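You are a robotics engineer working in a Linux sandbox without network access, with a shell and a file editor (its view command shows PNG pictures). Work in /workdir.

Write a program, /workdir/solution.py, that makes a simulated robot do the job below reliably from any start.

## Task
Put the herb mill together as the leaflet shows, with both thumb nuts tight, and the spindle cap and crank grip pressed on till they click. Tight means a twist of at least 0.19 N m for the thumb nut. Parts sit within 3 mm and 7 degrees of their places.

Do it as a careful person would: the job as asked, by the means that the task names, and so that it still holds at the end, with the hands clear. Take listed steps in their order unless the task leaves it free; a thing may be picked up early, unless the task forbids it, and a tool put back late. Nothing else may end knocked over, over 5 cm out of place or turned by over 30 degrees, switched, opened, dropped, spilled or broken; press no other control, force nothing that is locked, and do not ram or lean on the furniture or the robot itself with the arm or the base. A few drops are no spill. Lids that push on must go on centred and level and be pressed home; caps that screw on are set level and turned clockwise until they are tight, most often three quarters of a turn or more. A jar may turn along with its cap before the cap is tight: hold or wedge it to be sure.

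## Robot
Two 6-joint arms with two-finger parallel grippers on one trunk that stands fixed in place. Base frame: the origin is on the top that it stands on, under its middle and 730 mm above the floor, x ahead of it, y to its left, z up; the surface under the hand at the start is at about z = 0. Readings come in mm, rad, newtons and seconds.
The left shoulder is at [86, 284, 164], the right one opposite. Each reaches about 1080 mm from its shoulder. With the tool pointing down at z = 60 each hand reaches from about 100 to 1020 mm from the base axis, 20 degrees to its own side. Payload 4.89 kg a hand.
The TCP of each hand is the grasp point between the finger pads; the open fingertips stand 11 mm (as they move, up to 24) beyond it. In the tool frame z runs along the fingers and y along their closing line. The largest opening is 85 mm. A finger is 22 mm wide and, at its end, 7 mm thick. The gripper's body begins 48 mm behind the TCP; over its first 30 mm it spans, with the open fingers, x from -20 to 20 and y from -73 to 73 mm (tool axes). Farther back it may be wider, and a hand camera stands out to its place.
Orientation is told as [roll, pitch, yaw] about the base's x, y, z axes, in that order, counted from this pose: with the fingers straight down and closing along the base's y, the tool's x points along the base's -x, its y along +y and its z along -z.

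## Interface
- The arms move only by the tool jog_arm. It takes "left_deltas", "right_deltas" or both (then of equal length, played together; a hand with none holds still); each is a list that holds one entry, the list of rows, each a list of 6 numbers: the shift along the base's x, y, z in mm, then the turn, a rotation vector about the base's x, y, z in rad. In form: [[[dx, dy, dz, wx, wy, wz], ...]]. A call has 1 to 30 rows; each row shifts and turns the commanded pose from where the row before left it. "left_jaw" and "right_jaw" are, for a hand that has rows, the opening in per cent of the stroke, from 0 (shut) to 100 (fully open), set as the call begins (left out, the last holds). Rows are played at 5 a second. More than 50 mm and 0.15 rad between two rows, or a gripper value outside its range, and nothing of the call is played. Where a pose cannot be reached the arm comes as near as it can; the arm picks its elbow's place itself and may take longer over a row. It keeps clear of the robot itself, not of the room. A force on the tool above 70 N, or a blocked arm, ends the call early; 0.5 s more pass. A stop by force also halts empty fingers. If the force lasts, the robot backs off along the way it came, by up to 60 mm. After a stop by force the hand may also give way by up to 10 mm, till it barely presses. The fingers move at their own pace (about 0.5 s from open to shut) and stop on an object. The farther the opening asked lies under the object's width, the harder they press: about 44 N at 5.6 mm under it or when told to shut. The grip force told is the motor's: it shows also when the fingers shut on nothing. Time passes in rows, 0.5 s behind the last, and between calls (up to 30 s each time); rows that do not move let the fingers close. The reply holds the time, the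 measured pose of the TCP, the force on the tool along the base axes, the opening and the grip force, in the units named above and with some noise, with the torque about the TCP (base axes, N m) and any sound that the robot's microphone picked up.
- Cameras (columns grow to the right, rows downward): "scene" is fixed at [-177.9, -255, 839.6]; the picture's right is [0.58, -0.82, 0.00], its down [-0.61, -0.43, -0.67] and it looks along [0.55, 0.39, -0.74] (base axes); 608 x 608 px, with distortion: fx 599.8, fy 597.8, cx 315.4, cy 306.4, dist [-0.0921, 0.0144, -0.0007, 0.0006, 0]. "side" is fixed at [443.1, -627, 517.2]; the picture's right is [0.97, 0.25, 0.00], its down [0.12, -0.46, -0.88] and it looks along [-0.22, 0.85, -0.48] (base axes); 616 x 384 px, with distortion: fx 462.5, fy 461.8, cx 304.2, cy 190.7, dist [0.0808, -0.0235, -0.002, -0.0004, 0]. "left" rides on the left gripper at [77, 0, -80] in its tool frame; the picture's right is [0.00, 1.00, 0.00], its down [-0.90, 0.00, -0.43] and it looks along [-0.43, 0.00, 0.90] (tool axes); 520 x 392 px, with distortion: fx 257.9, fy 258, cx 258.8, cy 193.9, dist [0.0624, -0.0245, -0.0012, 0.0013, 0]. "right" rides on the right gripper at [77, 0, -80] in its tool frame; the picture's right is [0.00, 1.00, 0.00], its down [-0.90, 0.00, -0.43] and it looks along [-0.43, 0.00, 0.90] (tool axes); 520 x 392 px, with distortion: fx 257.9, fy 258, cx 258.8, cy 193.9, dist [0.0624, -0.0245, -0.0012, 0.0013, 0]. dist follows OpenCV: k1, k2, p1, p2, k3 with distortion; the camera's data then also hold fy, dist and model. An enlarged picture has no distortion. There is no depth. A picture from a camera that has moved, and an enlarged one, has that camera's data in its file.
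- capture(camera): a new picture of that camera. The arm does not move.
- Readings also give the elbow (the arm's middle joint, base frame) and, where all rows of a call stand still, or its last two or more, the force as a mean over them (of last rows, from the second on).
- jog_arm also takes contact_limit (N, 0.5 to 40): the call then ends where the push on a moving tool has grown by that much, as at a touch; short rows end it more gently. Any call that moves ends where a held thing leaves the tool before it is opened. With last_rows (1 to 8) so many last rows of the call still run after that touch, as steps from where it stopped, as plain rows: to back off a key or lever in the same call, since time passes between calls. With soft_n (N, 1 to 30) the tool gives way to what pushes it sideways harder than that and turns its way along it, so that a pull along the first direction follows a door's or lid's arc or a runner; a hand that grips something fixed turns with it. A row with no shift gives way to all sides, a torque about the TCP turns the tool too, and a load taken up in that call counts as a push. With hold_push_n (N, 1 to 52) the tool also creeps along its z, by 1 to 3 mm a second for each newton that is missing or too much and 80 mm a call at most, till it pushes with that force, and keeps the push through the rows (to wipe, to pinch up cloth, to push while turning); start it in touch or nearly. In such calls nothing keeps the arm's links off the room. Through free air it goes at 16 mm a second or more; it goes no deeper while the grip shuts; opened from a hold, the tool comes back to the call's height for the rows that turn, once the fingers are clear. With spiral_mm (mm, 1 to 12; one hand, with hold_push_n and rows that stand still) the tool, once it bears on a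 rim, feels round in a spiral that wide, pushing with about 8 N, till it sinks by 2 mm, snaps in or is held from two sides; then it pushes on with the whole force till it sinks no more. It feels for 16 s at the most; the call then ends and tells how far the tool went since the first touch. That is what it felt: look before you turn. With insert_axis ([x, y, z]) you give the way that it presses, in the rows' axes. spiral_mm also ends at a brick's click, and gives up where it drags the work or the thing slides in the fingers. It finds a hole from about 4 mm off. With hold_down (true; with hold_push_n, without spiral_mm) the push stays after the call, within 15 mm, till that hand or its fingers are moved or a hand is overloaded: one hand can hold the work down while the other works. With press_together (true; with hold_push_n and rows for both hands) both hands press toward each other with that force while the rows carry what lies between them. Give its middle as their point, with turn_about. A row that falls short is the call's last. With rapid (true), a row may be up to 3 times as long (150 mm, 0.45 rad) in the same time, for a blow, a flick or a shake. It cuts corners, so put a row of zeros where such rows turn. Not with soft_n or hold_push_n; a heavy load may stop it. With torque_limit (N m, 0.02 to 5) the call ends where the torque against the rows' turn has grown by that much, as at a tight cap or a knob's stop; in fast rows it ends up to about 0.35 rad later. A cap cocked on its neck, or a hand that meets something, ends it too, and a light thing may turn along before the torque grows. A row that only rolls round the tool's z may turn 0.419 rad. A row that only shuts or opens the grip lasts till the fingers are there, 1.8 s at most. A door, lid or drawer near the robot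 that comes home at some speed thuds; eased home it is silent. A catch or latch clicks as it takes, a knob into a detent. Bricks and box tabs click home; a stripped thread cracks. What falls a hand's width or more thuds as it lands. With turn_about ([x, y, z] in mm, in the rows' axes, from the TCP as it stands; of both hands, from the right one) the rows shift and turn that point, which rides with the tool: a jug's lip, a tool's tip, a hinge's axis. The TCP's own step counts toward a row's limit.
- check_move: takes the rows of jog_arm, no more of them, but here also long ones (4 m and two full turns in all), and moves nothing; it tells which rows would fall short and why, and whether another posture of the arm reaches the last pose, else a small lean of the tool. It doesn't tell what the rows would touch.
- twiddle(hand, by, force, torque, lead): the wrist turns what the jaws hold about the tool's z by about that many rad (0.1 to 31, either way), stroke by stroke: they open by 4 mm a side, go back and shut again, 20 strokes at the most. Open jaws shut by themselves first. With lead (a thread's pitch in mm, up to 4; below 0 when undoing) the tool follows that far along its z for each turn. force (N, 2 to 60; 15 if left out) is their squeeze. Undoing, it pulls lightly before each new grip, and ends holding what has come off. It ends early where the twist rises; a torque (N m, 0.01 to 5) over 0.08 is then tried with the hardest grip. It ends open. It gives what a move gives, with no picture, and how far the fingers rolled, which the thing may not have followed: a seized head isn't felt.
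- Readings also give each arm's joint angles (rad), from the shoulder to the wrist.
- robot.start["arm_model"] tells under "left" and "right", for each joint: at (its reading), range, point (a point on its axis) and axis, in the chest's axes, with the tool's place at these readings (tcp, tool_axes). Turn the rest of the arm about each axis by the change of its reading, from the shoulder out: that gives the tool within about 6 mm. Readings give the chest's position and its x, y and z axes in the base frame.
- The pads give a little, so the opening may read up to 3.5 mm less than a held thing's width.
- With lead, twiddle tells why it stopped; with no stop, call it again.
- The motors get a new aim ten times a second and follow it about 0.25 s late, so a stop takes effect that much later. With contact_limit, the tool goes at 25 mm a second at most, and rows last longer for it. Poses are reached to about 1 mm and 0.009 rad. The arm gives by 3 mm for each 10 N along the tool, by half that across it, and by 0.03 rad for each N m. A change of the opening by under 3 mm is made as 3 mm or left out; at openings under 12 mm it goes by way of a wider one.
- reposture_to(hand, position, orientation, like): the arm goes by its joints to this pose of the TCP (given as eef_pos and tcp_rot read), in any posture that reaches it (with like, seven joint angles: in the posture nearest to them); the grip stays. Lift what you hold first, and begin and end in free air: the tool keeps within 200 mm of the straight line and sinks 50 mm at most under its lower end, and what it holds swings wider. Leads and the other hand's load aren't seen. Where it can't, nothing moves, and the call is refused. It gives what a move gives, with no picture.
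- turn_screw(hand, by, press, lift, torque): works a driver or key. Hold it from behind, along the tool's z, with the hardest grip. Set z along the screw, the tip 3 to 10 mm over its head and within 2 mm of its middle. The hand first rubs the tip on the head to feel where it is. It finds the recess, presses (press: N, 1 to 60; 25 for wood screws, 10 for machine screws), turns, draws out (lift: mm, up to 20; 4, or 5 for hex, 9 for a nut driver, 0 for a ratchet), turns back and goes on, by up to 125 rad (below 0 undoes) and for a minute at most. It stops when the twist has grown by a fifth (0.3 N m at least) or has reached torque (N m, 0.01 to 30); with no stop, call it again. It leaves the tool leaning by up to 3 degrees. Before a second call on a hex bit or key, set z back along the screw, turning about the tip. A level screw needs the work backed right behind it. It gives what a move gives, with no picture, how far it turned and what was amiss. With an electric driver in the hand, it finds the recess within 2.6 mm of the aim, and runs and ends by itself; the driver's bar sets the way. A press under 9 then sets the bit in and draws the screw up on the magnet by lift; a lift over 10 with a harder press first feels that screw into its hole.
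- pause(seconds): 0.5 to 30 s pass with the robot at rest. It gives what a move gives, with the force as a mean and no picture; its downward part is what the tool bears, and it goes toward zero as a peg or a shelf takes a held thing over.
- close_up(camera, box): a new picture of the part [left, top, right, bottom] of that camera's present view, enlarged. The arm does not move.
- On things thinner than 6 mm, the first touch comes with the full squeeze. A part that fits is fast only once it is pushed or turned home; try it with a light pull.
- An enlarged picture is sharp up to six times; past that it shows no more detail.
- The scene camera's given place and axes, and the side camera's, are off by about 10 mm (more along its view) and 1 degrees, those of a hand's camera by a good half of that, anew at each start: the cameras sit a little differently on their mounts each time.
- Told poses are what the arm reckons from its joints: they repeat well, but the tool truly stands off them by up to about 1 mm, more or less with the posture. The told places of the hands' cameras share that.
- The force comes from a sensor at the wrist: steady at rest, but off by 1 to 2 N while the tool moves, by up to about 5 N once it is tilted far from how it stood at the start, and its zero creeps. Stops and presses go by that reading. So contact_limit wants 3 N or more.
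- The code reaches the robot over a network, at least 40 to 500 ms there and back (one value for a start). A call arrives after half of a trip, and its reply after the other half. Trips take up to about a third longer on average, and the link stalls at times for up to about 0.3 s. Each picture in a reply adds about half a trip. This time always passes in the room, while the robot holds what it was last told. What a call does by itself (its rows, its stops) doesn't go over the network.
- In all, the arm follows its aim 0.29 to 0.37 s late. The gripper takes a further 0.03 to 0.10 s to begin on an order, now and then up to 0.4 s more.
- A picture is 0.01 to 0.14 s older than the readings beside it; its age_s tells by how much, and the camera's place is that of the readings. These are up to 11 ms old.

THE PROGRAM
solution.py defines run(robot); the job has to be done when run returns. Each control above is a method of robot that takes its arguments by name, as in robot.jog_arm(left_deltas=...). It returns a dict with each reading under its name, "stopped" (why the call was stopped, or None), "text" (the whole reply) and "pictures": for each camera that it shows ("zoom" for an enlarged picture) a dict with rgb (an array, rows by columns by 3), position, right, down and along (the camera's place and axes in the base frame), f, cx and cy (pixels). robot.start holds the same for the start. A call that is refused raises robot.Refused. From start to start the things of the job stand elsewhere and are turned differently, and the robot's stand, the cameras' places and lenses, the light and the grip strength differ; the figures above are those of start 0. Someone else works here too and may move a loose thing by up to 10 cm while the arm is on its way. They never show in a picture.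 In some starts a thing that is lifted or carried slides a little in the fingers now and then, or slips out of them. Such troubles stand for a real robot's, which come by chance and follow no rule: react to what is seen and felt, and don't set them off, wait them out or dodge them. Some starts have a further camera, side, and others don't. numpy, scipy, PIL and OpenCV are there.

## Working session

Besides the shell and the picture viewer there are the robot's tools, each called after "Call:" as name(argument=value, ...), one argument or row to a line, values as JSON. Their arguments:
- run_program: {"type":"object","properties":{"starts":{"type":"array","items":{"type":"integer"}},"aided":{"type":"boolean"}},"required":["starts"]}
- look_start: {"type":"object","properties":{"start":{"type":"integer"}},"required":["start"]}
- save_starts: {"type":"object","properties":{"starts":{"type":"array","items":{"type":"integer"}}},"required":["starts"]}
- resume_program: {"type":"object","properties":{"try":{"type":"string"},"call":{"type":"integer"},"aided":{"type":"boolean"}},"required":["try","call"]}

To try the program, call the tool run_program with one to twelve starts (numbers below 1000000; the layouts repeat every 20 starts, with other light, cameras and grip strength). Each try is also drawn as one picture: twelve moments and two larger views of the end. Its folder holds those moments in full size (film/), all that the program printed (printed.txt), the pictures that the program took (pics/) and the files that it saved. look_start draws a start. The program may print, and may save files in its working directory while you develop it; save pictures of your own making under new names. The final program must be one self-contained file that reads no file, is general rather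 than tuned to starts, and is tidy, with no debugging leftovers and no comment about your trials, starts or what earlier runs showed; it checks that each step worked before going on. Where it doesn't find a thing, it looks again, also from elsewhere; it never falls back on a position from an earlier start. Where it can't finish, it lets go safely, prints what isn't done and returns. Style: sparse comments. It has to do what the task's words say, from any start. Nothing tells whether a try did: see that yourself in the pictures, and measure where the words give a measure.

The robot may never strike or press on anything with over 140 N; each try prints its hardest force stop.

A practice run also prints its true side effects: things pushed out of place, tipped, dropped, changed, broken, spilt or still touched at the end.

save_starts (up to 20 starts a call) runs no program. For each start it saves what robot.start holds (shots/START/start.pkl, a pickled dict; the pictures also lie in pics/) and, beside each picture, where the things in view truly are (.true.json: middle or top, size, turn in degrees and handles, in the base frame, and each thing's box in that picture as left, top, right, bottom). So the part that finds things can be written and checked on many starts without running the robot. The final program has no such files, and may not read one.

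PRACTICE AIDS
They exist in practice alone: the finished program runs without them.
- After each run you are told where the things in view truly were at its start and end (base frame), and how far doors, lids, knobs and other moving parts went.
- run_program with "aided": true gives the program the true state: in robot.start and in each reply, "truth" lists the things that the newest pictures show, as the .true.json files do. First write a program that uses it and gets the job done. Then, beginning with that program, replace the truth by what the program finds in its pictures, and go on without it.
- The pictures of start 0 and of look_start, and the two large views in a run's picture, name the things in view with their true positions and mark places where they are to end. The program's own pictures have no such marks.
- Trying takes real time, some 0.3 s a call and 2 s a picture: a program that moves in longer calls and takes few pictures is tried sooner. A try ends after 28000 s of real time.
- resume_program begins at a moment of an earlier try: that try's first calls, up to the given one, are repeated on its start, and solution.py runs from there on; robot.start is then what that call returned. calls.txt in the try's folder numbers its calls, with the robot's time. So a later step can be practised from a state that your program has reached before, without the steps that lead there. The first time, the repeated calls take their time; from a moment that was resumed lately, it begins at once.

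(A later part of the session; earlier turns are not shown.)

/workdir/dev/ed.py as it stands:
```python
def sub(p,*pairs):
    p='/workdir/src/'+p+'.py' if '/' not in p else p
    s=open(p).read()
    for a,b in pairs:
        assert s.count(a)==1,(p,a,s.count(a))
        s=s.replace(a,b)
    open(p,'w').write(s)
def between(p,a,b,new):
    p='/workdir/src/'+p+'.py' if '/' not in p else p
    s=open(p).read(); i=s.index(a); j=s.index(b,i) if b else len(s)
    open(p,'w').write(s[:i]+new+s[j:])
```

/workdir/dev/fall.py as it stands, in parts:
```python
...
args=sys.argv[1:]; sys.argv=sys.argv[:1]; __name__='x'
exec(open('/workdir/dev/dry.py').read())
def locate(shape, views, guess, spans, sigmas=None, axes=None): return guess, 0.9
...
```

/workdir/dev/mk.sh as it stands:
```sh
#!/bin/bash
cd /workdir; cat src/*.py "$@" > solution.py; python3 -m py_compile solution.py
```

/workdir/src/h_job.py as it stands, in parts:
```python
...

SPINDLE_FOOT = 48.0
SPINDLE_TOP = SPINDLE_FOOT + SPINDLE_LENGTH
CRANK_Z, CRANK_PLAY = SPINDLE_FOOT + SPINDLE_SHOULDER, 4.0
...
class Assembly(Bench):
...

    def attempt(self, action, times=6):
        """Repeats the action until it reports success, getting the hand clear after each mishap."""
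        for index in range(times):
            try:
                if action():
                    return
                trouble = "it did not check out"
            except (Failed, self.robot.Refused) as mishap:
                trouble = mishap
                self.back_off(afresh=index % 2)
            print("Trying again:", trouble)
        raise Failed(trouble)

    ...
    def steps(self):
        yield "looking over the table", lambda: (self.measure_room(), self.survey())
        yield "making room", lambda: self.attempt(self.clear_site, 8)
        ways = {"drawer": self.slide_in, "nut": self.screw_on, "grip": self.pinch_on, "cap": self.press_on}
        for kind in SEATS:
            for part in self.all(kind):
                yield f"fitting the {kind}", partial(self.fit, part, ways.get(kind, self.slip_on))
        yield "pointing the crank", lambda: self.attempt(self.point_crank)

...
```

```bash
cd /workdir && for r in runs/043_start{27,28,34,41,50}; do echo $r; n=$(grep -n '== is_seated crank' $r/log.txt | tail -1 | cut -d: -f1); sed -n "$((n-8)),\$p" $r/log.txt | grep 'TRUTH\|^==' | cut -c1-120 | tr -s ' ' | tr '\n' ';'; echo; done
```

```text
runs/043_start27
 TRUTH crank [347.0, 51.0, 145.0] yaw -97.0 tilt 0 z [136.0, 155.0];== is_seated crank;== pinch_on grip;== slip_on grip; TRUTH grip [341.0, -139.0, 56.0] yaw 83.0 tilt 1 z [40.0, 71.0]; TRUTH grip [343.0, 14.0, 177.0] yaw 75.0 tilt 1 z [161.0, 192.0]; TRUTH crank [347.0, 50.0, 143.0] yaw -98.0 tilt 4 z [130.0, 156.0]; TRUTH grip [343.0, 14.0, 153.0] yaw 75.0 tilt 1 z [138.0, 169.0]; TRUTH grip [343.0, 14.0, 153.0] yaw 74.0 tilt 4 z [136.0, 169.0];== is_seated grip;== pinch grip; TRUTH grip [343.0, 14.0, 155.0] yaw 74.0 tilt 2 z [139.0, 171.0];== is_seated grip;== press_on grip; TRUTH spindle [352.0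, 85.0, 102.0] yaw -94.0 tilt 1 z [48.0, 157.0]; TRUTH crank [348.0, 51.0, 140.0] yaw -96.0 tilt 13 z [121.0, 160.0]; TRUTH grip [343.0, 14.0, 143.0] yaw 78.0 tilt 13 z [125.0, 162.0]; TRUTH grip [344.0, 14.0, 153.0] yaw 78.0 tilt 3 z [136.0, 169.0];== is_seated grip;== press_on cap; TRUTH cap [169.0, -24.0, 47.0] yaw 34.0 tilt 0 z [40.0, 55.0]; TRUTH cap [353.0, 84.0, 171.0] yaw 27.0 tilt 0 z [163.0, 178.0]; TRUTH cap [352.0, 84.0, 157.0] yaw 27.0 tilt 0 z [149.0, 164.0];== is_seated cap;== point_crank ;== stand_clear ;
runs/043_start28
 TRUTH spindle [411.0, 31.0, 103.0] yaw -85.0 tilt 0 z [48.0, 157.0]; TRUTH crank [413.0, -3.0, 144.0] yaw -87.0 tilt 3 z [132.0, 156.0];== is_seated crank;== pinch_on grip;== slip_on grip; TRUTH grip [276.0, -132.0, 56.0] yaw 80.0 tilt 0 z [40.0, 71.0]; TRUTH grip [417.0, -40.0, 176.0] yaw 83.0 tilt 0 z [161.0, 192.0]; TRUTH grip [417.0, -40.0, 152.0] yaw 83.0 tilt 0 z [137.0, 168.0]; TRUTH grip [417.0, -41.0, 152.0] yaw 84.0 tilt 5 z [135.0, 169.0];== is_seated grip;== pinch grip; TRUTH grip [417.0, -39.0, 154.0] yaw 84.0 tilt 4 z [137.0, 171.0];== is_seated grip;== press_on cap; TRUTH cap [166.0, -41.0, 48.0] yaw 33.0 tilt 0 z [40.0, 55.0]; TRUTH cap [412.0, 29.0, 170.0] yaw 36.0 tilt 0 z [162.0, 177.0]; TRUTH cap [412.0, 30.0, 157.0] yaw 36.0 tilt 0 z [149.0, 165.0]; TRUTH crank [415.0, -4.0, 143.0] yaw -85.0 tilt 3 z [132.0, 155.0];== is_seated cap;== point_crank ;== stand_clear ;
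runs/043_start34
 TRUTH crank [395.0, 119.0, 146.0] yaw 33.0 tilt 0 z [136.0, 155.0]; TRUTH crank [396.0, 119.0, 144.0] yaw 33.0 tilt 2 z [133.0, 155.0];== is_seated crank;== pinch_on grip;== slip_on grip; TRUTH grip [218.0, -71.0, 55.0] yaw 158.0 tilt 0 z [40.0, 71.0]; TRUTH grip [427.0, 140.0, 177.0] yaw 161.0 tilt 0 z [161.0, 192.0]; TRUTH grip [426.0, 139.0, 153.0] yaw 161.0 tilt 0 z [138.0, 169.0]; TRUTH grip [427.0, 140.0, 153.0] yaw 161.0 tilt 4 z [136.0, 170.0];== is_seated grip;== pinch grip; TRUTH grip [426.0, 139.0, 155.0] yaw 161.0 tilt 2 z [138.0, 171.0]; TRUTH grip [424.0, 139.0, 157.0] yaw 161.0 tilt 1 z [141.0, 173.0];== is_seated grip;== press_on cap; TRUTH cap [218.0, 130.0, 48.0] yaw -89.0 tilt 0 z [40.0, 55.0]; TRUTH cap [366.0, 100.0, 170.0] yaw -85.0 tilt 0 z [163.0, 178.0]; TRUTH cap [367.0, 101.0, 157.0] yaw -85.0 tilt 0 z [149.0, 164.0];== is_seated cap;== point_crank ;== stand_clear ;
runs/043_start41
 TRUTH crank [379.0, 78.0, 145.0] yaw -153.0 tilt 0 z [135.0, 155.0];== is_seated crank;== pinch_on grip;== slip_on grip; TRUTH grip [441.0, -40.0, 56.0] yaw -168.0 tilt 1 z [40.0, 72.0]; TRUTH grip [346.0, 61.0, 176.0] yaw -171.0 tilt 1 z [160.0, 192.0]; TRUTH crank [378.0, 78.0, 143.0] yaw -153.0 tilt 5 z [129.0, 156.0]; TRUTH grip [345.0, 61.0, 153.0] yaw -171.0 tilt 1 z [137.0, 168.0]; TRUTH grip [344.0, 61.0, 153.0] yaw -169.0 tilt 4 z [136.0, 169.0];== is_seated grip;== pinch grip; TRUTH grip [345.0, 61.0, 155.0] yaw -169.0 tilt 3 z [139.0, 171.0]; TRUTH grip [347.0, 62.0, 155.0] yaw -169.0 tilt 3 z [139.0, 171.0]; TRUTH grip [348.0, 63.0, 157.0] yaw -169.0 tilt 1 z [141.0, 173.0];== is_seated grip;== press_on cap; TRUTH cap [483.0, -104.0, 47.0] yaw 54.0 tilt 0 z [40.0, 55.0]; TRUTH cap [408.0, 93.0, 170.0] yaw 51.0 tilt 0 z [163.0, 178.0];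 TRUTH cap [408.0, 93.0, 157.0] yaw 51.0 tilt 0 z [149.0, 164.0];== is_seated cap;== point_crank ;== stand_clear ;
runs/043_start50
 TRUTH crank [354.0, 135.0, 145.0] yaw 82.0 tilt 0 z [136.0, 155.0]; TRUTH spindle [349.0, 102.0, 103.0] yaw -98.0 tilt 1 z [48.0, 157.0]; TRUTH crank [354.0, 136.0, 143.0] yaw 82.0 tilt 5 z [130.0, 156.0];== is_seated crank;== pinch_on grip;== slip_on grip; TRUTH grip [195.0, -4.0, 56.0] yaw 139.0 tilt 0 z [40.0, 71.0]; TRUTH grip [359.0, 173.0, 176.0] yaw 145.0 tilt 0 z [160.0, 192.0]; TRUTH crank [354.0, 136.0, 141.0] yaw 82.0 tilt 8 z [126.0, 157.0]; TRUTH grip [359.0, 172.0, 153.0] yaw 145.0 tilt 0 z [138.0, 169.0]; TRUTH grip [360.0, 173.0, 152.0] yaw 141.0 tilt 5 z [135.0, 169.0];== is_seated grip;== pinch grip;== is_seated grip;== press_on grip; TRUTH crank [354.0, 136.0, 140.0] yaw 81.0 tilt 13 z [121.0, 160.0]; TRUTH grip [359.0, 173.0, 143.0] yaw 142.0 tilt 13 z [124.0, 162.0];== is_seated grip;== press_on cap; TRUTH cap [506.0, -200.0, 47.0] yaw -157.0 tilt 0 z [40.0, 55.0]; TRUTH cap [349.0, 103.0, 172.0] yaw -150.0 tilt 0 z [164.0, 179.0]; TRUTH cap [349.0, 103.0, 170.0] yaw -150.0 tilt 0 z [163.0, 178.0]; TRUTH cap [349.0, 103.0, 157.0] yaw -150.0 tilt 0 z [149.0, 165.0];== is_seated cap;== point_crank ;== stand_clear ;
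```

```bash
cd /workdir && cat > /tmp/e2.py <<'E'
import sys; sys.path.insert(0,'/workdir/dev')
from ed import *
sub('h_job',
("def attempt(self, action, times=6):","def attempt(self, action):"),
("for index in range(times):","for index in range(ATTEMPTS):"),
("lambda: self.attempt(self.clear_site, 8)","lambda: self.attempt(self.clear_site)"),
('trouble = "it did not check out"','trouble = "it is not yet as it should be"'),
("SPINDLE_FOOT = 48.0\n","ATTEMPTS = 9\nSPINDLE_FOOT = 48.0\n"))
E
python3 /tmp/e2.py && dev/mk.sh dev/log.py
```

```text
(no output)
```

Call:
run_program(
  starts=[110,111,112,113,114,115,116,117,118,119],
)

```text
start 110: the program ran to its end; ended at 1165 s after 707 calls; force stops 0; side effects: none; picture: runs/045_start110/film.png
truly, at the start (base frame, mm): mill housing middle [362.0, 98.0, 52.0], turned 82.0 degrees; catch drawer middle [436.0, 427.0, 19.0], turned -107.0 degrees; spindle middle [403.0, 243.0, 59.0], turned -68.0 degrees; burr spring middle [252.0, 142.0, 6.0], turned -131.0 degrees; cone burr middle [190.0, 286.0, 10.0], turned -23.0 degrees; ring burr middle [371.0, 332.0, 15.0], turned -55.0 degrees; hopper middle [418.0, -115.0, 21.0], turned 91.0 degrees; crank middle [298.0, -144.0, 10.0], turned 91.0 degrees; thumb nut middle [208.0, 203.0, 11.0], turned -121.0 degrees; thumb nut middle [237.0, -177.0, 11.0], turned -121.0 degrees; spindle cap middle [506.0, -200.0, 8.0], turned -157.0 degrees; crank grip middle [195.0, -4.0, 16.0], turned 139.0 degrees; leaflet middle [680.0, -540.0, 148.0], turned -90.0 degrees; leaflet middle [630.0, 46.0, 133.0], turned -89.0 degrees; cornflower tea packet middle [460.0, -272.0, 10.0], turned -90.0 degrees; cream mailer left lid wing middle [497.0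, -437.0, 2.0], turned to 0.0 degrees (shut 90.0, open 0.0)
truly, at the end (base frame, mm): mill housing middle [361.0, 99.0, 52.0], turned 82.0 degrees; catch drawer middle [367.0, 99.0, 29.0], turned 82.0 degrees; spindle middle [349.0, 101.0, 103.0], turned -101.0 degrees; burr spring middle [349.0, 100.0, 72.0], turned -119.0 degrees; cone burr middle [349.0, 101.0, 88.0], turned -62.0 degrees; ring burr middle [349.0, 101.0, 75.0], turned -47.0 degrees; hopper middle [350.0, 101.0, 111.0], turned 81.0 degrees; crank middle [356.0, 135.0, 143.0], turned 79.0 degrees; thumb nut middle [358.0, 162.0, 105.0], turned -137.0 degrees; thumb nut middle [341.0, 39.0, 105.0], turned -139.0 degrees; spindle cap middle [350.0, 102.0, 156.0], turned -151.0 degrees; crank grip middle [363.0, 171.0, 152.0], turned 155.0 degrees; cream mailer left back ear middle [411.0, -425.0, 2.0], turned to 0.0 degrees (shut 90.0, open 0.0); cream mailer back wall middle [412.0, -540.0, 2.0], turned to -0.0 degrees (shut 90.0, open 0.0); cream mailer middle [327.0, -540.0, 2.0], turned -90.0 degrees; cream mailer left outer wall middle [327.0, -418.0, 2.0], turned to -0.0 degrees (shut 90.0, open 0.0)
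truly, parts that move: cream mailer left lid wing turns from 90 (shut) to 0 (open) degrees: 0 at the start, 0 to 0 on the way, 0 at the end; cream mailer left back ear turns from 90 (shut) to 0 (open) degrees: 0 at the start, 0 to 0 on the way, 0 at the end; cream mailer back wall turns from 90 (shut) to 0 (open) degrees: -0 at the start, -0 to -0 on the way, -0 at the end; cream mailer left outer wall turns from 90 (shut) to 0 (open) degrees: -0 at the start, -0 to -0 on the way, -0 at the end; cream mailer left inner wall turns from 90 (shut) to 0 (open) degrees: 0 at the start, 0 to 0 on the way, 0 at the end; cream mailer left wall top turns from 90 (shut) to 0 (open) degrees: 0 at the start, 0 to 0 on the way, 0 at the end
Trying again: the drawer has shifted in the fingers
Trying again: the hopper is no longer where it was
The nut took a twist of 0.32 N m.
The nut took a twist of 0.33 N m.
Trying again: the grip did not click
The herb mill is together.

start 111: the program ran to its end; ended at 1115 s after 684 calls; force stops 0; side effects: none; picture: runs/045_start111/film.png
truly, at the start (base frame, mm): mill housing middle [350.0, 109.0, 52.0], turned -16.0 degrees; catch drawer middle [193.0, 387.0, 19.0], turned -92.0 degrees; spindle middle [411.0, 244.0, 59.0], turned -80.0 degrees; burr spring middle [155.0, 222.0, 6.0], turned -103.0 degrees; cone burr middle [228.0, -48.0, 10.0], turned 125.0 degrees; ring burr middle [371.0, 401.0, 15.0], turned -153.0 degrees; hopper middle [373.0, -174.0, 21.0], turned 22.0 degrees; crank middle [179.0, 70.0, 10.0], turned -174.0 degrees; thumb nut middle [389.0, -35.0, 11.0], turned 150.0 degrees; thumb nut middle [475.0, -44.0, 11.0], turned 87.0 degrees; spindle cap middle [337.0, -22.0, 8.0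], turned 115.0 degrees; crank grip middle [94.0, -53.0, 16.0], turned 128.0 degrees; spindle stand middle [411.0, 244.0, 15.0], turned -80.0 degrees; leaflet middle [681.0, -540.0, 148.0], turned -90.0 degrees; leaflet middle [610.0, 98.0, 133.0], turned -89.0 degrees; cornflower tea packet middle [460.0, -272.0, 10.0], turned -90.0 degrees
truly, at the end (base frame, mm): mill housing middle [350.0, 110.0, 52.0], turned -17.0 degrees; catch drawer middle [349.0, 105.0, 29.0], turned -17.0 degrees; spindle middle [354.0, 122.0, 103.0], turned -106.0 degrees; cone burr middle [354.0, 122.0, 88.0], turned 110.0 degrees; ring burr middle [354.0, 122.0, 75.0], turned -153.0 degrees; hopper middle [354.0, 122.0, 111.0], turned -17.0 degrees; crank middle [388.0, 112.0, 144.0], turned -16.0 degrees; thumb nut middle [413.0, 105.0, 105.0], turned 95.0 degrees; thumb nut middle [295.0, 140.0, 105.0], turned 65.0 degrees; spindle cap middle [355.0, 121.0, 156.0], turned 113.0 degrees; crank grip middle [423.0, 102.0, 153.0], turned 128.0 degrees; cream mailer left back ear middle [411.0, -425.0, 2.0], turned to 0.0 degrees (shut 90.0, open 0.0); cream mailer back wall middle [413.0, -540.0, 2.0], turned to -0.0 degrees (shut 90.0, open 0.0); cream mailer middle [327.0, -540.0, 2.0], turned -90.0 degrees; cream mailer left outer wall middle [327.0, -417.0, 2.0], turned to -0.0 degrees (shut 90.0, open 0.0); cream mailer left wall top middle [327.0, -385.0, 2.0], turned to 0.0 degrees (shut 90.0, open 0.0)
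truly, parts that move: cream mailer left back ear turns from 90 (shut) to 0 (open) degrees: 0 at the start, 0 to 0 on the way, 0 at the end; cream mailer back wall turns from 90 (shut) to 0 (open) degrees: -0 at the start, -0 to -0 on the way, -0 at the end; cream mailer left outer wall turns from 90 (shut) to 0 (open) degrees: -0 at the start, -0 to -0 on the way, -0 at the end; cream mailer left inner wall turns from 90 (shut) to 0 (open) degrees: 0 at the start, 0 to 0 on the way, 0 at the end; cream mailer left wall top turns from 90 (shut) to 0 (open) degrees: 0 at the start, 0 to 0 on the way, 0 at the end
Trying again: the drawer has shifted in the fingers
Trying again: row 1 steps farther than a row can; nothing moved
The nut took a twist of 0.32 N m.
The nut took a twist of 0.32 N m.
The herb mill is together.

start 112: the program ran to its end; ended at 1129 s after 622 calls; force stops 0; side effects: none; picture: runs/045_start112/film.png
truly, at the start (base frame, mm): mill housing middle [333.0, 85.0, 52.0], turned -74.0 degrees; catch drawer middle [189.0, 320.0, 19.0], turned -158.0 degrees; spindle middle [473.0, 260.0, 59.0], turned -119.0 degrees; burr spring middle [489.0, 434.0, 6.0], turned 35.0 degrees; cone burr middle [458.0, 144.0, 10.0], turned -89.0 degrees; ring burr middle [117.0, 147.0, 15.0], turned 92.0 degrees; hopper middle [478.0, -31.0, 21.0], turned -97.0 degrees; crank middle [272.0, -122.0, 10.0], turned 162.0 degrees; thumb nut middle [160.0, -149.0, 11.0], turned 114.0 degrees; thumb nut middle [392.0, -177.0, 11.0], turned 53.0 degrees; spindle cap middle [175.0, 47.0, 8.0], turned 19.0 degrees; crank grip middle [199.0, -36.0, 16.0], turned 64.0 degrees; leaflet middle [635.0, 79.0, 133.0], turned -90.0 degrees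; spindle stand middle [473.0, 260.0, 15.0], turned -119.0 degrees; cornflower tea packet middle [460.0, -272.0, 10.0], turned -90.0 degrees; marigold tea packet middle [360.0, -272.0, 10.0], turned -90.0 degrees
truly, at the end (base frame, mm): mill housing middle [333.0, 86.0, 52.0], turned -74.0 degrees; catch drawer middle [328.0, 83.0, 29.0], turned -74.0 degrees; spindle middle [346.0, 89.0, 103.0], turned -74.0 degrees; burr spring middle [346.0, 89.0, 72.0], turned 40.0 degrees; cone burr middle [345.0, 89.0, 88.0], turned -98.0 degrees; ring burr middle [345.0, 89.0, 75.0], turned 92.0 degrees; hopper middle [346.0, 89.0, 111.0], turned -75.0 degrees; crank middle [355.0, 55.0, 144.0], turned -74.0 degrees; thumb nut middle [328.0, 149.0, 105.0], turned 92.0 degrees; thumb nut middle [362.0, 30.0, 105.0], turned 33.0 degrees; spindle cap middle [346.0, 88.0, 156.0], turned 24.0 degrees; crank grip middle [365.0, 20.0, 153.0], turned 67.0 degrees; cream mailer left back ear middle [411.0, -425.0, 2.0], turned to 0.0 degrees (shut 90.0, open 0.0); cream mailer back wall middle [412.0, -540.0, 2.0], turned to -0.0 degrees (shut 90.0, open 0.0); cream mailer left outer wall middle [327.0, -418.0, 2.0], turned to -0.0 degrees (shut 90.0, open 0.0); cream mailer middle [327.0, -540.0, 2.0], turned -90.0 degrees
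truly, parts that move: cream mailer left back ear turns from 90 (shut) to 0 (open) degrees: 0 at the start, 0 to 0 on the way, 0 at the end; cream mailer back wall turns from 90 (shut) to 0 (open) degrees: -0 at the start, -0 to -0 on the way, -0 at the end; cream mailer left outer wall turns from 90 (shut) to 0 (open) degrees: -0 at the start, -0 to -0 on the way, -0 at the end; cream mailer left inner wall turns from 90 (shut) to 0 (open) degrees: 0 at the start, 0 to 0 on the way, 0 at the end; cream mailer left wall top turns from 90 (shut) to 0 (open) degrees: 0 at the start, 0 to 0 on the way, 0 at the end
The nut took a twist of 0.33 N m.
The nut took a twist of 0.37 N m.
Trying again: the crank slipped out of the fingers
The herb mill is together.

start 113: the program ran to its end; ended at 1263 s after 673 calls; force stops 0; side effects: none; picture: runs/045_start113/film.png
truly, at the start (base frame, mm): mill housing middle [142.0, 128.0, 52.0], turned 167.0 degrees; catch drawer middle [186.0, 268.0, 19.0], turned 94.0 degrees; spindle middle [381.0, 314.0, 59.0], turned -71.0 degrees; burr spring middle [318.0, -26.0, 6.0], turned 132.0 degrees; cone burr middle [285.0, 456.0, 10.0], turned -45.0 degrees; ring burr middle [212.0, 425.0, 15.0], turned 138.0 degrees; hopper middle [478.0, -152.0, 21.0], turned -92.0 degrees; crank middle [407.0, 77.0, 10.0], turned -135.0 degrees; thumb nut middle [385.0, -138.0, 11.0], turned 74.0 degrees; thumb nut middle [404.0, -13.0, 11.0], turned -16.0 degrees; spindle cap middle [233.0, -172.0, 8.0], turned 3.0 degrees; crank grip middle [458.0, -27.0, 16.0], turned -130.0 degrees; cornflower tea packet middle [460.0, -272.0, 10.0], turned -90.0 degrees; leaflet middle [631.0, 109.0, 133.0], turned -90.0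 degrees; marigold tea packet middle [360.0, -272.0, 10.0], turned -90.0 degrees; cream mailer left lid wing middle [497.0, -437.0, 2.0], turned to 0.0 degrees (shut 90.0, open 0.0)
truly, at the end (base frame, mm): mill housing middle [258.0, 5.0, 52.0], turned 157.0 degrees; catch drawer middle [259.0, 10.0, 29.0], turned 157.0 degrees; spindle middle [252.0, -7.0, 103.0], turned -110.0 degrees; cone burr middle [253.0, -7.0, 88.0], turned -46.0 degrees; ring burr middle [253.0, -6.0, 75.0], turned 132.0 degrees; hopper middle [253.0, -7.0, 111.0], turned -23.0 degrees; crank middle [220.0, 5.0, 144.0], turned 160.0 degrees; thumb nut middle [196.0, 17.0, 105.0], turned 28.0 degrees; thumb nut middle [310.0, -31.0, 105.0], turned -27.0 degrees; spindle cap middle [252.0, -7.0, 156.0], turned 23.0 degrees; crank grip middle [185.0, 17.0, 153.0], turned -122.0 degrees; cream mailer left back ear middle [411.0, -425.0, 2.0], turned to 0.0 degrees (shut 90.0, open 0.0); cream mailer back wall middle [412.0, -540.0, 2.0], turned to -0.0 degrees (shut 90.0, open 0.0); cream mailer middle [327.0, -540.0, 2.0], turned -90.0 degrees; cream mailer left outer wall middle [327.0, -418.0, 2.0], turned to -0.0 degrees (shut 90.0, open 0.0); cream mailer left wall top middle [327.0, -385.0, 2.0], turned to 0.0 degrees (shut 90.0, open 0.0)
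truly, parts that move: cream mailer left lid wing turns from 90 (shut) to 0 (open) degrees: 0 at the start, 0 to 0 on the way, 0 at the end; cream mailer left back ear turns from 90 (shut) to 0 (open) degrees: 0 at the start, 0 to 0 on the way, 0 at the end; cream mailer back wall turns from 90 (shut) to 0 (open) degrees: -0 at the start, -0 to -0 on the way, -0 at the end; cream mailer left outer wall turns from 90 (shut) to 0 (open) degrees: -0 at the start, -0 to -0 on the way, -0 at the end; cream mailer left inner wall turns from 90 (shut) to 0 (open) degrees: 0 at the start, 0 to 0 on the way, 0 at the end; cream mailer left wall top turns from 90 (shut) to 0 (open) degrees: 0 at the start, 0 to 0 on the way, 0 at the end
Trying again: it is not yet as it should be
Trying again: the ring slipped out of the fingers
The nut took a twist of 0.32 N m.
The nut took a twist of 0.32 N m.
The herb mill is together.

start 114: the program ran to its end; ended at 1204 s after 635 calls; force stops 0; side effects: none; picture: runs/045_start114/film.png
truly, at the start (base frame, mm): mill housing middle [374.0, 90.0, 52.0], turned 34.0 degrees; catch drawer middle [523.0, 421.0, 19.0], turned 50.0 degrees; spindle middle [412.0, 307.0, 59.0], turned -74.0 degrees; burr spring middle [228.0, 230.0, 6.0], turned 126.0 degrees; cone burr middle [136.0, 187.0, 10.0], turned -163.0 degrees; ring burr middle [322.0, 345.0, 15.0], turned -21.0 degrees; hopper middle [394.0, -114.0, 21.0], turned 79.0 degrees; crank middle [117.0, -6.0, 10.0], turned 132.0 degrees; thumb nut middle [227.0, -140.0, 11.0], turned -45.0 degrees; thumb nut middle [157.0, -137.0, 11.0], turned 33.0 degrees; spindle cap middle [218.0, 129.0, 8.0], turned -89.0 degrees; crank grip middle [219.0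, -71.0, 16.0], turned 158.0 degrees; leaflet middle [629.0, 100.0, 133.0], turned -90.0 degrees; cornflower tea packet middle [460.0, -272.0, 10.0], turned -90.0 degrees; spindle stand middle [412.0, 307.0, 15.0], turned -74.0 degrees; marigold tea packet middle [360.0, -272.0, 10.0], turned -90.0 degrees
truly, at the end (base frame, mm): mill housing middle [370.0, 90.0, 52.0], turned 33.0 degrees; catch drawer middle [374.0, 86.0, 29.0], turned 33.0 degrees; spindle middle [364.0, 102.0, 103.0], turned -55.0 degrees; cone burr middle [364.0, 101.0, 88.0], turned -137.0 degrees; ring burr middle [364.0, 101.0, 75.0], turned -18.0 degrees; hopper middle [364.0, 102.0, 111.0], turned 33.0 degrees; crank middle [393.0, 122.0, 143.0], turned 35.0 degrees; thumb nut middle [416.0, 134.0, 105.0], turned -108.0 degrees; thumb nut middle [311.0, 68.0, 105.0], turned 43.0 degrees; spindle cap middle [365.0, 103.0, 156.0], turned -84.0 degrees; crank grip middle [423.0, 143.0, 152.0], turned 160.0 degrees; cream mailer left back ear middle [411.0, -425.0, 2.0], turned to 0.0 degrees (shut 90.0, open 0.0); cream mailer back wall middle [413.0, -540.0, 2.0], turned to -0.0 degrees (shut 90.0, open 0.0); cream mailer middle [327.0, -540.0, 2.0], turned -90.0 degrees; cream mailer left outer wall middle [327.0, -417.0, 2.0], turned to -0.0 degrees (shut 90.0, open 0.0); cream mailer left wall top middle [327.0, -385.0, 2.0], turned to 0.0 degrees (shut 90.0, open 0.0)
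truly, parts that move: cream mailer left back ear turns from 90 (shut) to 0 (open) degrees: 0 at the start, 0 to 0 on the way, 0 at the end; cream mailer back wall turns from 90 (shut) to 0 (open) degrees: -0 at the start, -0 to -0 on the way, -0 at the end; cream mailer left outer wall turns from 90 (shut) to 0 (open) degrees: -0 at the start, -0 to -0 on the way, -0 at the end; cream mailer left inner wall turns from 90 (shut) to 0 (open) degrees: 0 at the start, 0 to 0 on the way, 0 at the end; cream mailer left wall top turns from 90 (shut) to 0 (open) degrees: 0 at the start, 0 to 0 on the way, 0 at the end
The nut took a twist of 0.33 N m.
The nut took a twist of 0.36 N m.
The herb mill is together.

start 115: the program ran to its end; ended at 1185 s after 807 calls; force stops 0; side effects: none; picture: runs/045_start115/film.png
truly, at the start (base frame, mm): mill housing middle [389.0, 19.0, 52.0], turned -175.0 degrees; catch drawer middle [334.0, 326.0, 19.0], turned -166.0 degrees; spindle middle [533.0, 251.0, 59.0], turned -75.0 degrees; burr spring middle [361.0, 128.0, 6.0], turned 55.0 degrees; cone burr middle [640.0, 316.0, 10.0], turned 171.0 degrees; ring burr middle [216.0, 267.0, 15.0], turned -130.0 degrees; hopper middle [439.0, -155.0, 21.0], turned -70.0 degrees; crank middle [172.0, -21.0, 10.0], turned 58.0 degrees; thumb nut middle [96.0, -122.0, 11.0], turned 123.0 degrees; thumb nut middle [239.0, -14.0, 11.0], turned -57.0 degrees; spindle cap middle [246.0, 87.0, 8.0], turned 105.0 degrees; crank grip middle [178.0, -166.0, 16.0], turned -17.0 degrees; spindle stand middle [533.0, 251.0, 15.0], turned -75.0 degrees; leaflet middle [632.0, -36.0, 133.0], turned -91.0 degrees; cornflower tea packet middle [460.0, -272.0,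 10.0], turned -90.0 degrees; leaflet middle [680.0, -540.0, 148.0], turned -90.0 degrees
truly, at the end (base frame, mm): mill housing middle [389.0, 19.0, 52.0], turned -175.0 degrees; catch drawer middle [388.0, 25.0, 29.0], turned -175.0 degrees; spindle middle [390.0, 7.0, 103.0], turned -86.0 degrees; cone burr middle [390.0, 6.0, 88.0], turned 165.0 degrees; ring burr middle [390.0, 7.0, 75.0], turned -126.0 degrees; hopper middle [391.0, 7.0, 111.0], turned 5.0 degrees; crank middle [356.0, 4.0, 144.0], turned -176.0 degrees; thumb nut middle [452.0, 12.0, 105.0], turned 107.0 degrees; thumb nut middle [328.0, 1.0, 105.0], turned -76.0 degrees; spindle cap middle [390.0, 6.0, 157.0], turned 114.0 degrees; crank grip middle [320.0, 1.0, 154.0], turned -25.0 degrees; cream mailer left back ear middle [411.0, -425.0, 2.0], turned to 0.0 degrees (shut 90.0, open 0.0); cream mailer back wall middle [412.0, -540.0, 2.0], turned to -0.0 degrees (shut 90.0, open 0.0); cream mailer middle [327.0, -540.0, 2.0], turned -90.0 degrees; cream mailer left outer wall middle [327.0, -418.0, 2.0], turned to -0.0 degrees (shut 90.0, open 0.0); cream mailer left wall top middle [327.0, -385.0, 2.0], turned to 0.0 degrees (shut 90.0, open 0.0)
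truly, parts that move: cream mailer left back ear turns from 90 (shut) to 0 (open) degrees: 0 at the start, 0 to 0 on the way, 0 at the end; cream mailer back wall turns from 90 (shut) to 0 (open) degrees: -0 at the start, -0 to -0 on the way, -0 at the end; cream mailer left lid wing turns from 90 (shut) to 0 (open) degrees: 0 at the start, 0 to 0 on the way, 0 at the end; cream mailer lid turns from 90 (shut) to 0 (open) degrees: -0 at the start, -0 to -0 on the way, -0 at the end; cream mailer left outer wall turns from 90 (shut) to 0 (open) degrees: -0 at the start, -0 to -0 on the way, -0 at the end; cream mailer left wall top turns from 90 (shut) to 0 (open) degrees: 0 at the start, 0 to 0 on the way, 0 at the end; cream mailer left inner wall turns from 90 (shut) to 0 (open) degrees: 0 at the start, 0 to 0 on the way, 0 at the end
The nut took a twist of 0.33 N m.
The nut took a twist of 0.33 N m.
Trying again: the cap did not click
Stopped while fitting the cap: the cap is nowhere to be seen. Not done: fitting the cap, pointing the crank

start 116: the program ran to its end; ended at 981 s after 572 calls; force stops 0; side effects: none; picture: runs/045_start116/film.png
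truly, at the start (base frame, mm): mill housing middle [386.0, 161.0, 52.0], turned -90.0 degrees; catch drawer middle [236.0, 187.0, 19.0], turned -138.0 degrees; spindle middle [410.0, 289.0, 59.0], turned -77.0 degrees; burr spring middle [178.0, 45.0, 6.0], turned -15.0 degrees; cone burr middle [376.0, 381.0, 10.0], turned -162.0 degrees; ring burr middle [304.0, 379.0, 15.0], turned -53.0 degrees; hopper middle [379.0, 10.0, 21.0], turned -19.0 degrees; crank middle [100.0, 61.0, 10.0], turned 118.0 degrees; thumb nut middle [153.0, -22.0, 11.0], turned -44.0 degrees; thumb nut middle [209.0, -25.0, 11.0], turned 112.0 degrees; spindle cap middle [168.0, -133.0, 8.0], turned 12.0 degrees; crank grip middle [395.0, -117.0, 16.0], turned 121.0 degrees; leaflet middle [625.0, 50.0, 133.0], turned -89.0 degrees; spindle stand middle [410.0, 289.0, 15.0], turned -77.0 degrees; cornflower tea packet middle [460.0, -222.0, 10.0], turned -90.0 degrees; marigold tea packet middle [360.0, -222.0, 10.0], turned -90.0 degrees
truly, at the end (base frame, mm): mill housing middle [385.0, 161.0, 52.0], turned -90.0 degrees; catch drawer middle [380.0, 161.0, 29.0], turned -90.0 degrees; spindle middle [398.0, 160.0, 103.0], turned -89.0 degrees; cone burr middle [398.0, 161.0, 88.0], turned -171.0 degrees; ring burr middle [398.0, 161.0, 75.0], turned -54.0 degrees; hopper middle [398.0, 161.0, 111.0], turned -90.0 degrees; crank middle [398.0, 126.0, 144.0], turned -89.0 degrees; thumb nut middle [397.0, 223.0, 105.0], turned -65.0 degrees; thumb nut middle [398.0, 99.0, 105.0], turned 103.0 degrees; spindle cap middle [398.0, 160.0, 156.0], turned 13.0 degrees; crank grip middle [399.0, 89.0, 153.0], turned 123.0 degrees; cream mailer back wall middle [412.0, -490.0, 2.0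], turned to -0.0 degrees (shut 90.0, open 0.0); cream mailer middle [327.0, -490.0, 2.0], turned -90.0 degrees; cream mailer left back ear middle [411.0, -375.0, 2.0], turned to 0.0 degrees (shut 90.0, open 0.0); cream mailer lid middle [496.0, -490.0, 2.0], turned to -0.0 degrees (shut 90.0, open 0.0); cream mailer right back ear middle [411.0, -605.0, 2.0], turned to 0.0 degrees (shut 90.0, open 0.0)
truly, parts that move: cream mailer back wall turns from 90 (shut) to 0 (open) degrees: -0 at the start, -0 to -0 on the way, -0 at the end; cream mailer left back ear turns from 90 (shut) to 0 (open) degrees: 0 at the start, 0 to 0 on the way, 0 at the end; cream mailer lid turns from 90 (shut) to 0 (open) degrees: -0 at the start, -0 to -0 on the way, -0 at the end; cream mailer left inner wall turns from 90 (shut) to 0 (open) degrees: 0 at the start, 0 to 0 on the way, 0 at the end; cream mailer left wall top turns from 90 (shut) to 0 (open) degrees: 0 at the start, 0 to 0 on the way, 0 at the end; cream mailer right back ear turns from 90 (shut) to 0 (open) degrees: 0 at the start, 0 to 0 on the way, 0 at the end
The nut took a twist of 0.37 N m.
The nut took a twist of 0.33 N m.
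The herb mill is together.

start 117: the program ran to its end; ended at 1001 s after 636 calls; force stops 0; side effects: none; picture: runs/045_start117/film.png
truly, at the start (base frame, mm): mill housing middle [314.0, 170.0, 52.0], turned -92.0 degrees; catch drawer middle [353.0, 513.0, 19.0], turned 84.0 degrees; spindle middle [405.0, 310.0, 59.0], turned -91.0 degrees; burr spring middle [289.0, 365.0, 6.0], turned -23.0 degrees; cone burr middle [84.0, 245.0, 10.0], turned -98.0 degrees; ring burr middle [468.0, 419.0, 15.0], turned 101.0 degrees; hopper middle [367.0, -84.0, 21.0], turned -155.0 degrees; crank middle [134.0, 54.0, 10.0], turned -57.0 degrees; thumb nut middle [212.0, 8.0, 11.0], turned -172.0 degrees; thumb nut middle [196.0, 237.0, 11.0], turned -18.0 degrees; spindle cap middle [260.0, -51.0, 8.0], turned -74.0 degrees; crank grip middle [166.0, -44.0, 16.0], turned -94.0 degrees; leaflet middle [572.0, 155.0, 133.0], turned -89.0 degrees; spindle stand middle [405.0, 310.0, 15.0], turned -91.0 degrees; cornflower tea packet middle [410.0, -222.0, 10.0], turned -90.0 degrees
truly, at the end (base frame, mm): mill housing middle [315.0, 170.0, 52.0], turned -92.0 degrees; catch drawer middle [309.0, 171.0, 29.0], turned -92.0 degrees; spindle middle [328.0, 169.0, 103.0], turned -92.0 degrees; burr spring middle [328.0, 169.0, 72.0], turned 7.0 degrees; cone burr middle [327.0, 170.0, 88.0], turned -116.0 degrees; ring burr middle [327.0, 169.0, 75.0], turned 98.0 degrees; hopper middle [328.0, 170.0, 111.0], turned -92.0 degrees; crank middle [327.0, 134.0, 144.0], turned -92.0 degrees; thumb nut middle [329.0, 231.0, 105.0], turned 148.0 degrees; thumb nut middle [325.0, 108.0, 105.0], turned -29.0 degrees; spindle cap middle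 [328.0, 168.0, 156.0], turned -75.0 degrees; crank grip middle [326.0, 98.0, 153.0], turned -95.0 degrees; cream mailer back wall middle [363.0, -490.0, 2.0], turned to -0.0 degrees (shut 90.0, open 0.0); cream mailer lid middle [446.0, -490.0, 2.0], turned to -0.0 degrees (shut 90.0, open 0.0); leaflet middle [631.0, -490.0, 148.0], turned -90.0 degrees; cream mailer left back ear middle [361.0, -375.0, 2.0], turned to 0.0 degrees (shut 90.0, open 0.0)
truly, parts that move: cream mailer back wall turns from 90 (shut) to 0 (open) degrees: -0 at the start, -0 to -0 on the way, -0 at the end; cream mailer lid turns from 90 (shut) to 0 (open) degrees: -0 at the start, -0 to -0 on the way, -0 at the end; cream mailer left back ear turns from 90 (shut) to 0 (open) degrees: 0 at the start, 0 to 0 on the way, 0 at the end
Trying again: the fingers did not close on the hopper
The nut took a twist of 0.36 N m.
The nut took a twist of 0.35 N m.
The herb mill is together.

start 118: the program ran to its end; ended at 1390 s after 690 calls; force stops 0; side effects: none; picture: runs/045_start118/film.png
truly, at the start (base frame, mm): mill housing middle [191.0, 237.0, 52.0], turned 20.0 degrees; catch drawer middle [280.0, 432.0, 19.0], turned -89.0 degrees; spindle middle [416.0, 350.0, 59.0], turned -74.0 degrees; burr spring middle [452.0, 523.0, 6.0], turned -65.0 degrees; cone burr middle [310.0, 562.0, 10.0], turned 158.0 degrees; ring burr middle [369.0, 226.0, 15.0], turned 108.0 degrees; hopper middle [156.0, 21.0, 21.0], turned -31.0 degrees; crank middle [310.0, 70.0, 10.0], turned -140.0 degrees; thumb nut middle [413.0, 14.0, 11.0], turned -95.0 degrees; thumb nut middle [179.0, 117.0, 11.0], turned -177.0 degrees; spindle cap middle [439.0, 189.0,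 8.0], turned 113.0 degrees; crank grip middle [408.0, 62.0, 16.0], turned -34.0 degrees; spindle stand middle [416.0, 350.0, 15.0], turned -74.0 degrees; marigold tea packet middle [360.0, -172.0, 10.0], turned -90.0 degrees; cornflower tea packet middle [460.0, -172.0, 10.0], turned -90.0 degrees; leaflet middle [633.0, 201.0, 133.0], turned -91.0 degrees
truly, at the end (base frame, mm): mill housing middle [228.0, 202.0, 52.0], turned 28.0 degrees; catch drawer middle [231.0, 197.0, 29.0], turned 28.0 degrees; spindle middle [222.0, 213.0, 103.0], turned -61.0 degrees; burr spring middle [222.0, 213.0, 72.0], turned -24.0 degrees; cone burr middle [222.0, 213.0, 88.0], turned 155.0 degrees; ring burr middle [221.0, 213.0, 75.0], turned 92.0 degrees; hopper middle [222.0, 213.0, 111.0], turned 28.0 degrees; crank middle [253.0, 230.0, 144.0], turned 29.0 degrees; thumb nut middle [276.0, 242.0, 105.0], turned -152.0 degrees; thumb nut middle [167.0, 184.0, 105.0], turned 55.0 degrees; spindle cap middle [223.0, 214.0, 156.0], turned 111.0 degrees; crank grip middle [285.0, 247.0, 153.0], turned -35.0 degrees; cream mailer back wall middle [412.0, -440.0, 2.0], turned to -0.0 degrees (shut 90.0, open 0.0); cream mailer middle [327.0, -440.0, 2.0], turned -90.0 degrees; cream mailer right back ear middle [411.0, -555.0, 2.0], turned to 0.0 degrees (shut 90.0, open 0.0); cream mailer right outer wall middle [327.0, -563.0, 2.0], turned to -0.0 degrees (shut 90.0, open 0.0)
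truly, parts that move: cream mailer back wall turns from 90 (shut) to 0 (open) degrees: -0 at the start, -0 to -0 on the way, -0 at the end; cream mailer lid turns from 90 (shut) to 0 (open) degrees: -0 at the start, -0 to -0 on the way, -0 at the end; cream mailer left back ear turns from 90 (shut) to 0 (open) degrees: 0 at the start, 0 to 0 on the way, 0 at the end; cream mailer left inner wall turns from 90 (shut) to 0 (open) degrees: 0 at the start, 0 to 0 on the way, 0 at the end; cream mailer right back ear turns from 90 (shut) to 0 (open) degrees: 0 at the start, 0 to 0 on the way, 0 at the end; cream mailer right outer wall turns from 90 (shut) to 0 (open) degrees: -0 at the start, -0 to -0 on the way, -0 at the end
Trying again: the hopper has shifted in the fingers
The nut took a twist of 0.38 N m.
The nut took a twist of 0.33 N m.
The herb mill is together.

start 119: the program ran to its end; ended at 1091 s after 757 calls; force stops 0; side effects: none; picture: runs/045_start119/film.png
truly, at the start (base frame, mm): mill housing middle [241.0, 189.0, 52.0], turned -37.0 degrees; catch drawer middle [303.0, 347.0, 19.0], turned 88.0 degrees; spindle middle [463.0, 376.0, 59.0], turned -98.0 degrees; burr spring middle [237.0, 53.0, 6.0], turned 55.0 degrees; cone burr middle [302.0, 551.0, 10.0], turned -84.0 degrees; ring burr middle [353.0, 450.0, 15.0], turned 34.0 degrees; hopper middle [423.0, 136.0, 21.0], turned -76.0 degrees; crank middle [297.0, -14.0, 10.0], turned 145.0 degrees; thumb nut middle [103.0, 72.0, 11.0], turned -86.0 degrees; thumb nut middle [316.0, -105.0, 11.0], turned 71.0 degrees; spindle cap middle [506.0, 0.0, 8.0], turned -14.0 degrees; crank grip middle [436.0, -37.0, 16.0], turned 70.0 degrees; leaflet middle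 [634.0, 235.0, 133.0], turned -90.0 degrees; spindle stand middle [463.0, 376.0, 15.0], turned -98.0 degrees; cornflower tea packet middle [460.0, -172.0, 10.0], turned -90.0 degrees; marigold tea packet middle [360.0, -172.0, 10.0], turned -90.0 degrees
truly, at the end (base frame, mm): mill housing middle [251.0, 169.0, 52.0], turned -43.0 degrees; catch drawer middle [247.0, 164.0, 29.0], turned -43.0 degrees; spindle middle [260.0, 177.0, 103.0], turned -131.0 degrees; burr spring middle [259.0, 178.0, 72.0], turned 60.0 degrees; cone burr middle [259.0, 178.0, 88.0], turned -96.0 degrees; ring burr middle [259.0, 178.0, 75.0], turned 33.0 degrees; hopper middle [260.0, 178.0, 111.0], turned -43.0 degrees; crank middle [286.0, 155.0, 144.0], turned -41.0 degrees; thumb nut middle [214.0, 220.0, 105.0], turned -107.0 degrees; thumb nut middle [304.0, 135.0, 105.0], turned 73.0 degrees; spindle cap middle [260.0, 177.0, 156.0], turned -12.0 degrees; crank grip middle [314.0, 131.0, 153.0], turned 74.0 degrees; cream mailer back wall middle [412.0, -440.0, 2.0], turned to -0.0 degrees (shut 90.0, open 0.0); cream mailer middle [327.0, -440.0, 2.0], turned -90.0 degrees; cream mailer right back ear middle [411.0, -555.0, 2.0], turned to 0.0 degrees (shut 90.0, open 0.0); cream mailer right outer wall middle [327.0, -563.0, 2.0], turned to -0.0 degrees (shut 90.0, open 0.0)
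truly, parts that move: cream mailer back wall turns from 90 (shut) to 0 (open) degrees: -0 at the start, -0 to -0 on the way, -0 at the end; cream mailer right back ear turns from 90 (shut) to 0 (open) degrees: 0 at the start, 0 to 0 on the way, 0 at the end; cream mailer right outer wall turns from 90 (shut) to 0 (open) degrees: -0 at the start, -0 to -0 on the way, -0 at the end; cream mailer left inner wall turns from 90 (shut) to 0 (open) degrees: 0 at the start, 0 to 0 on the way, 0 at the end; cream mailer left wall top turns from 90 (shut) to 0 (open) degrees: 0 at the start, 0 to 0 on the way, 0 at the end
Trying again: the ring slipped out of the fingers
The nut took a twist of 0.34 N m.
The nut took a twist of 0.36 N m.
The herb mill is together.
```

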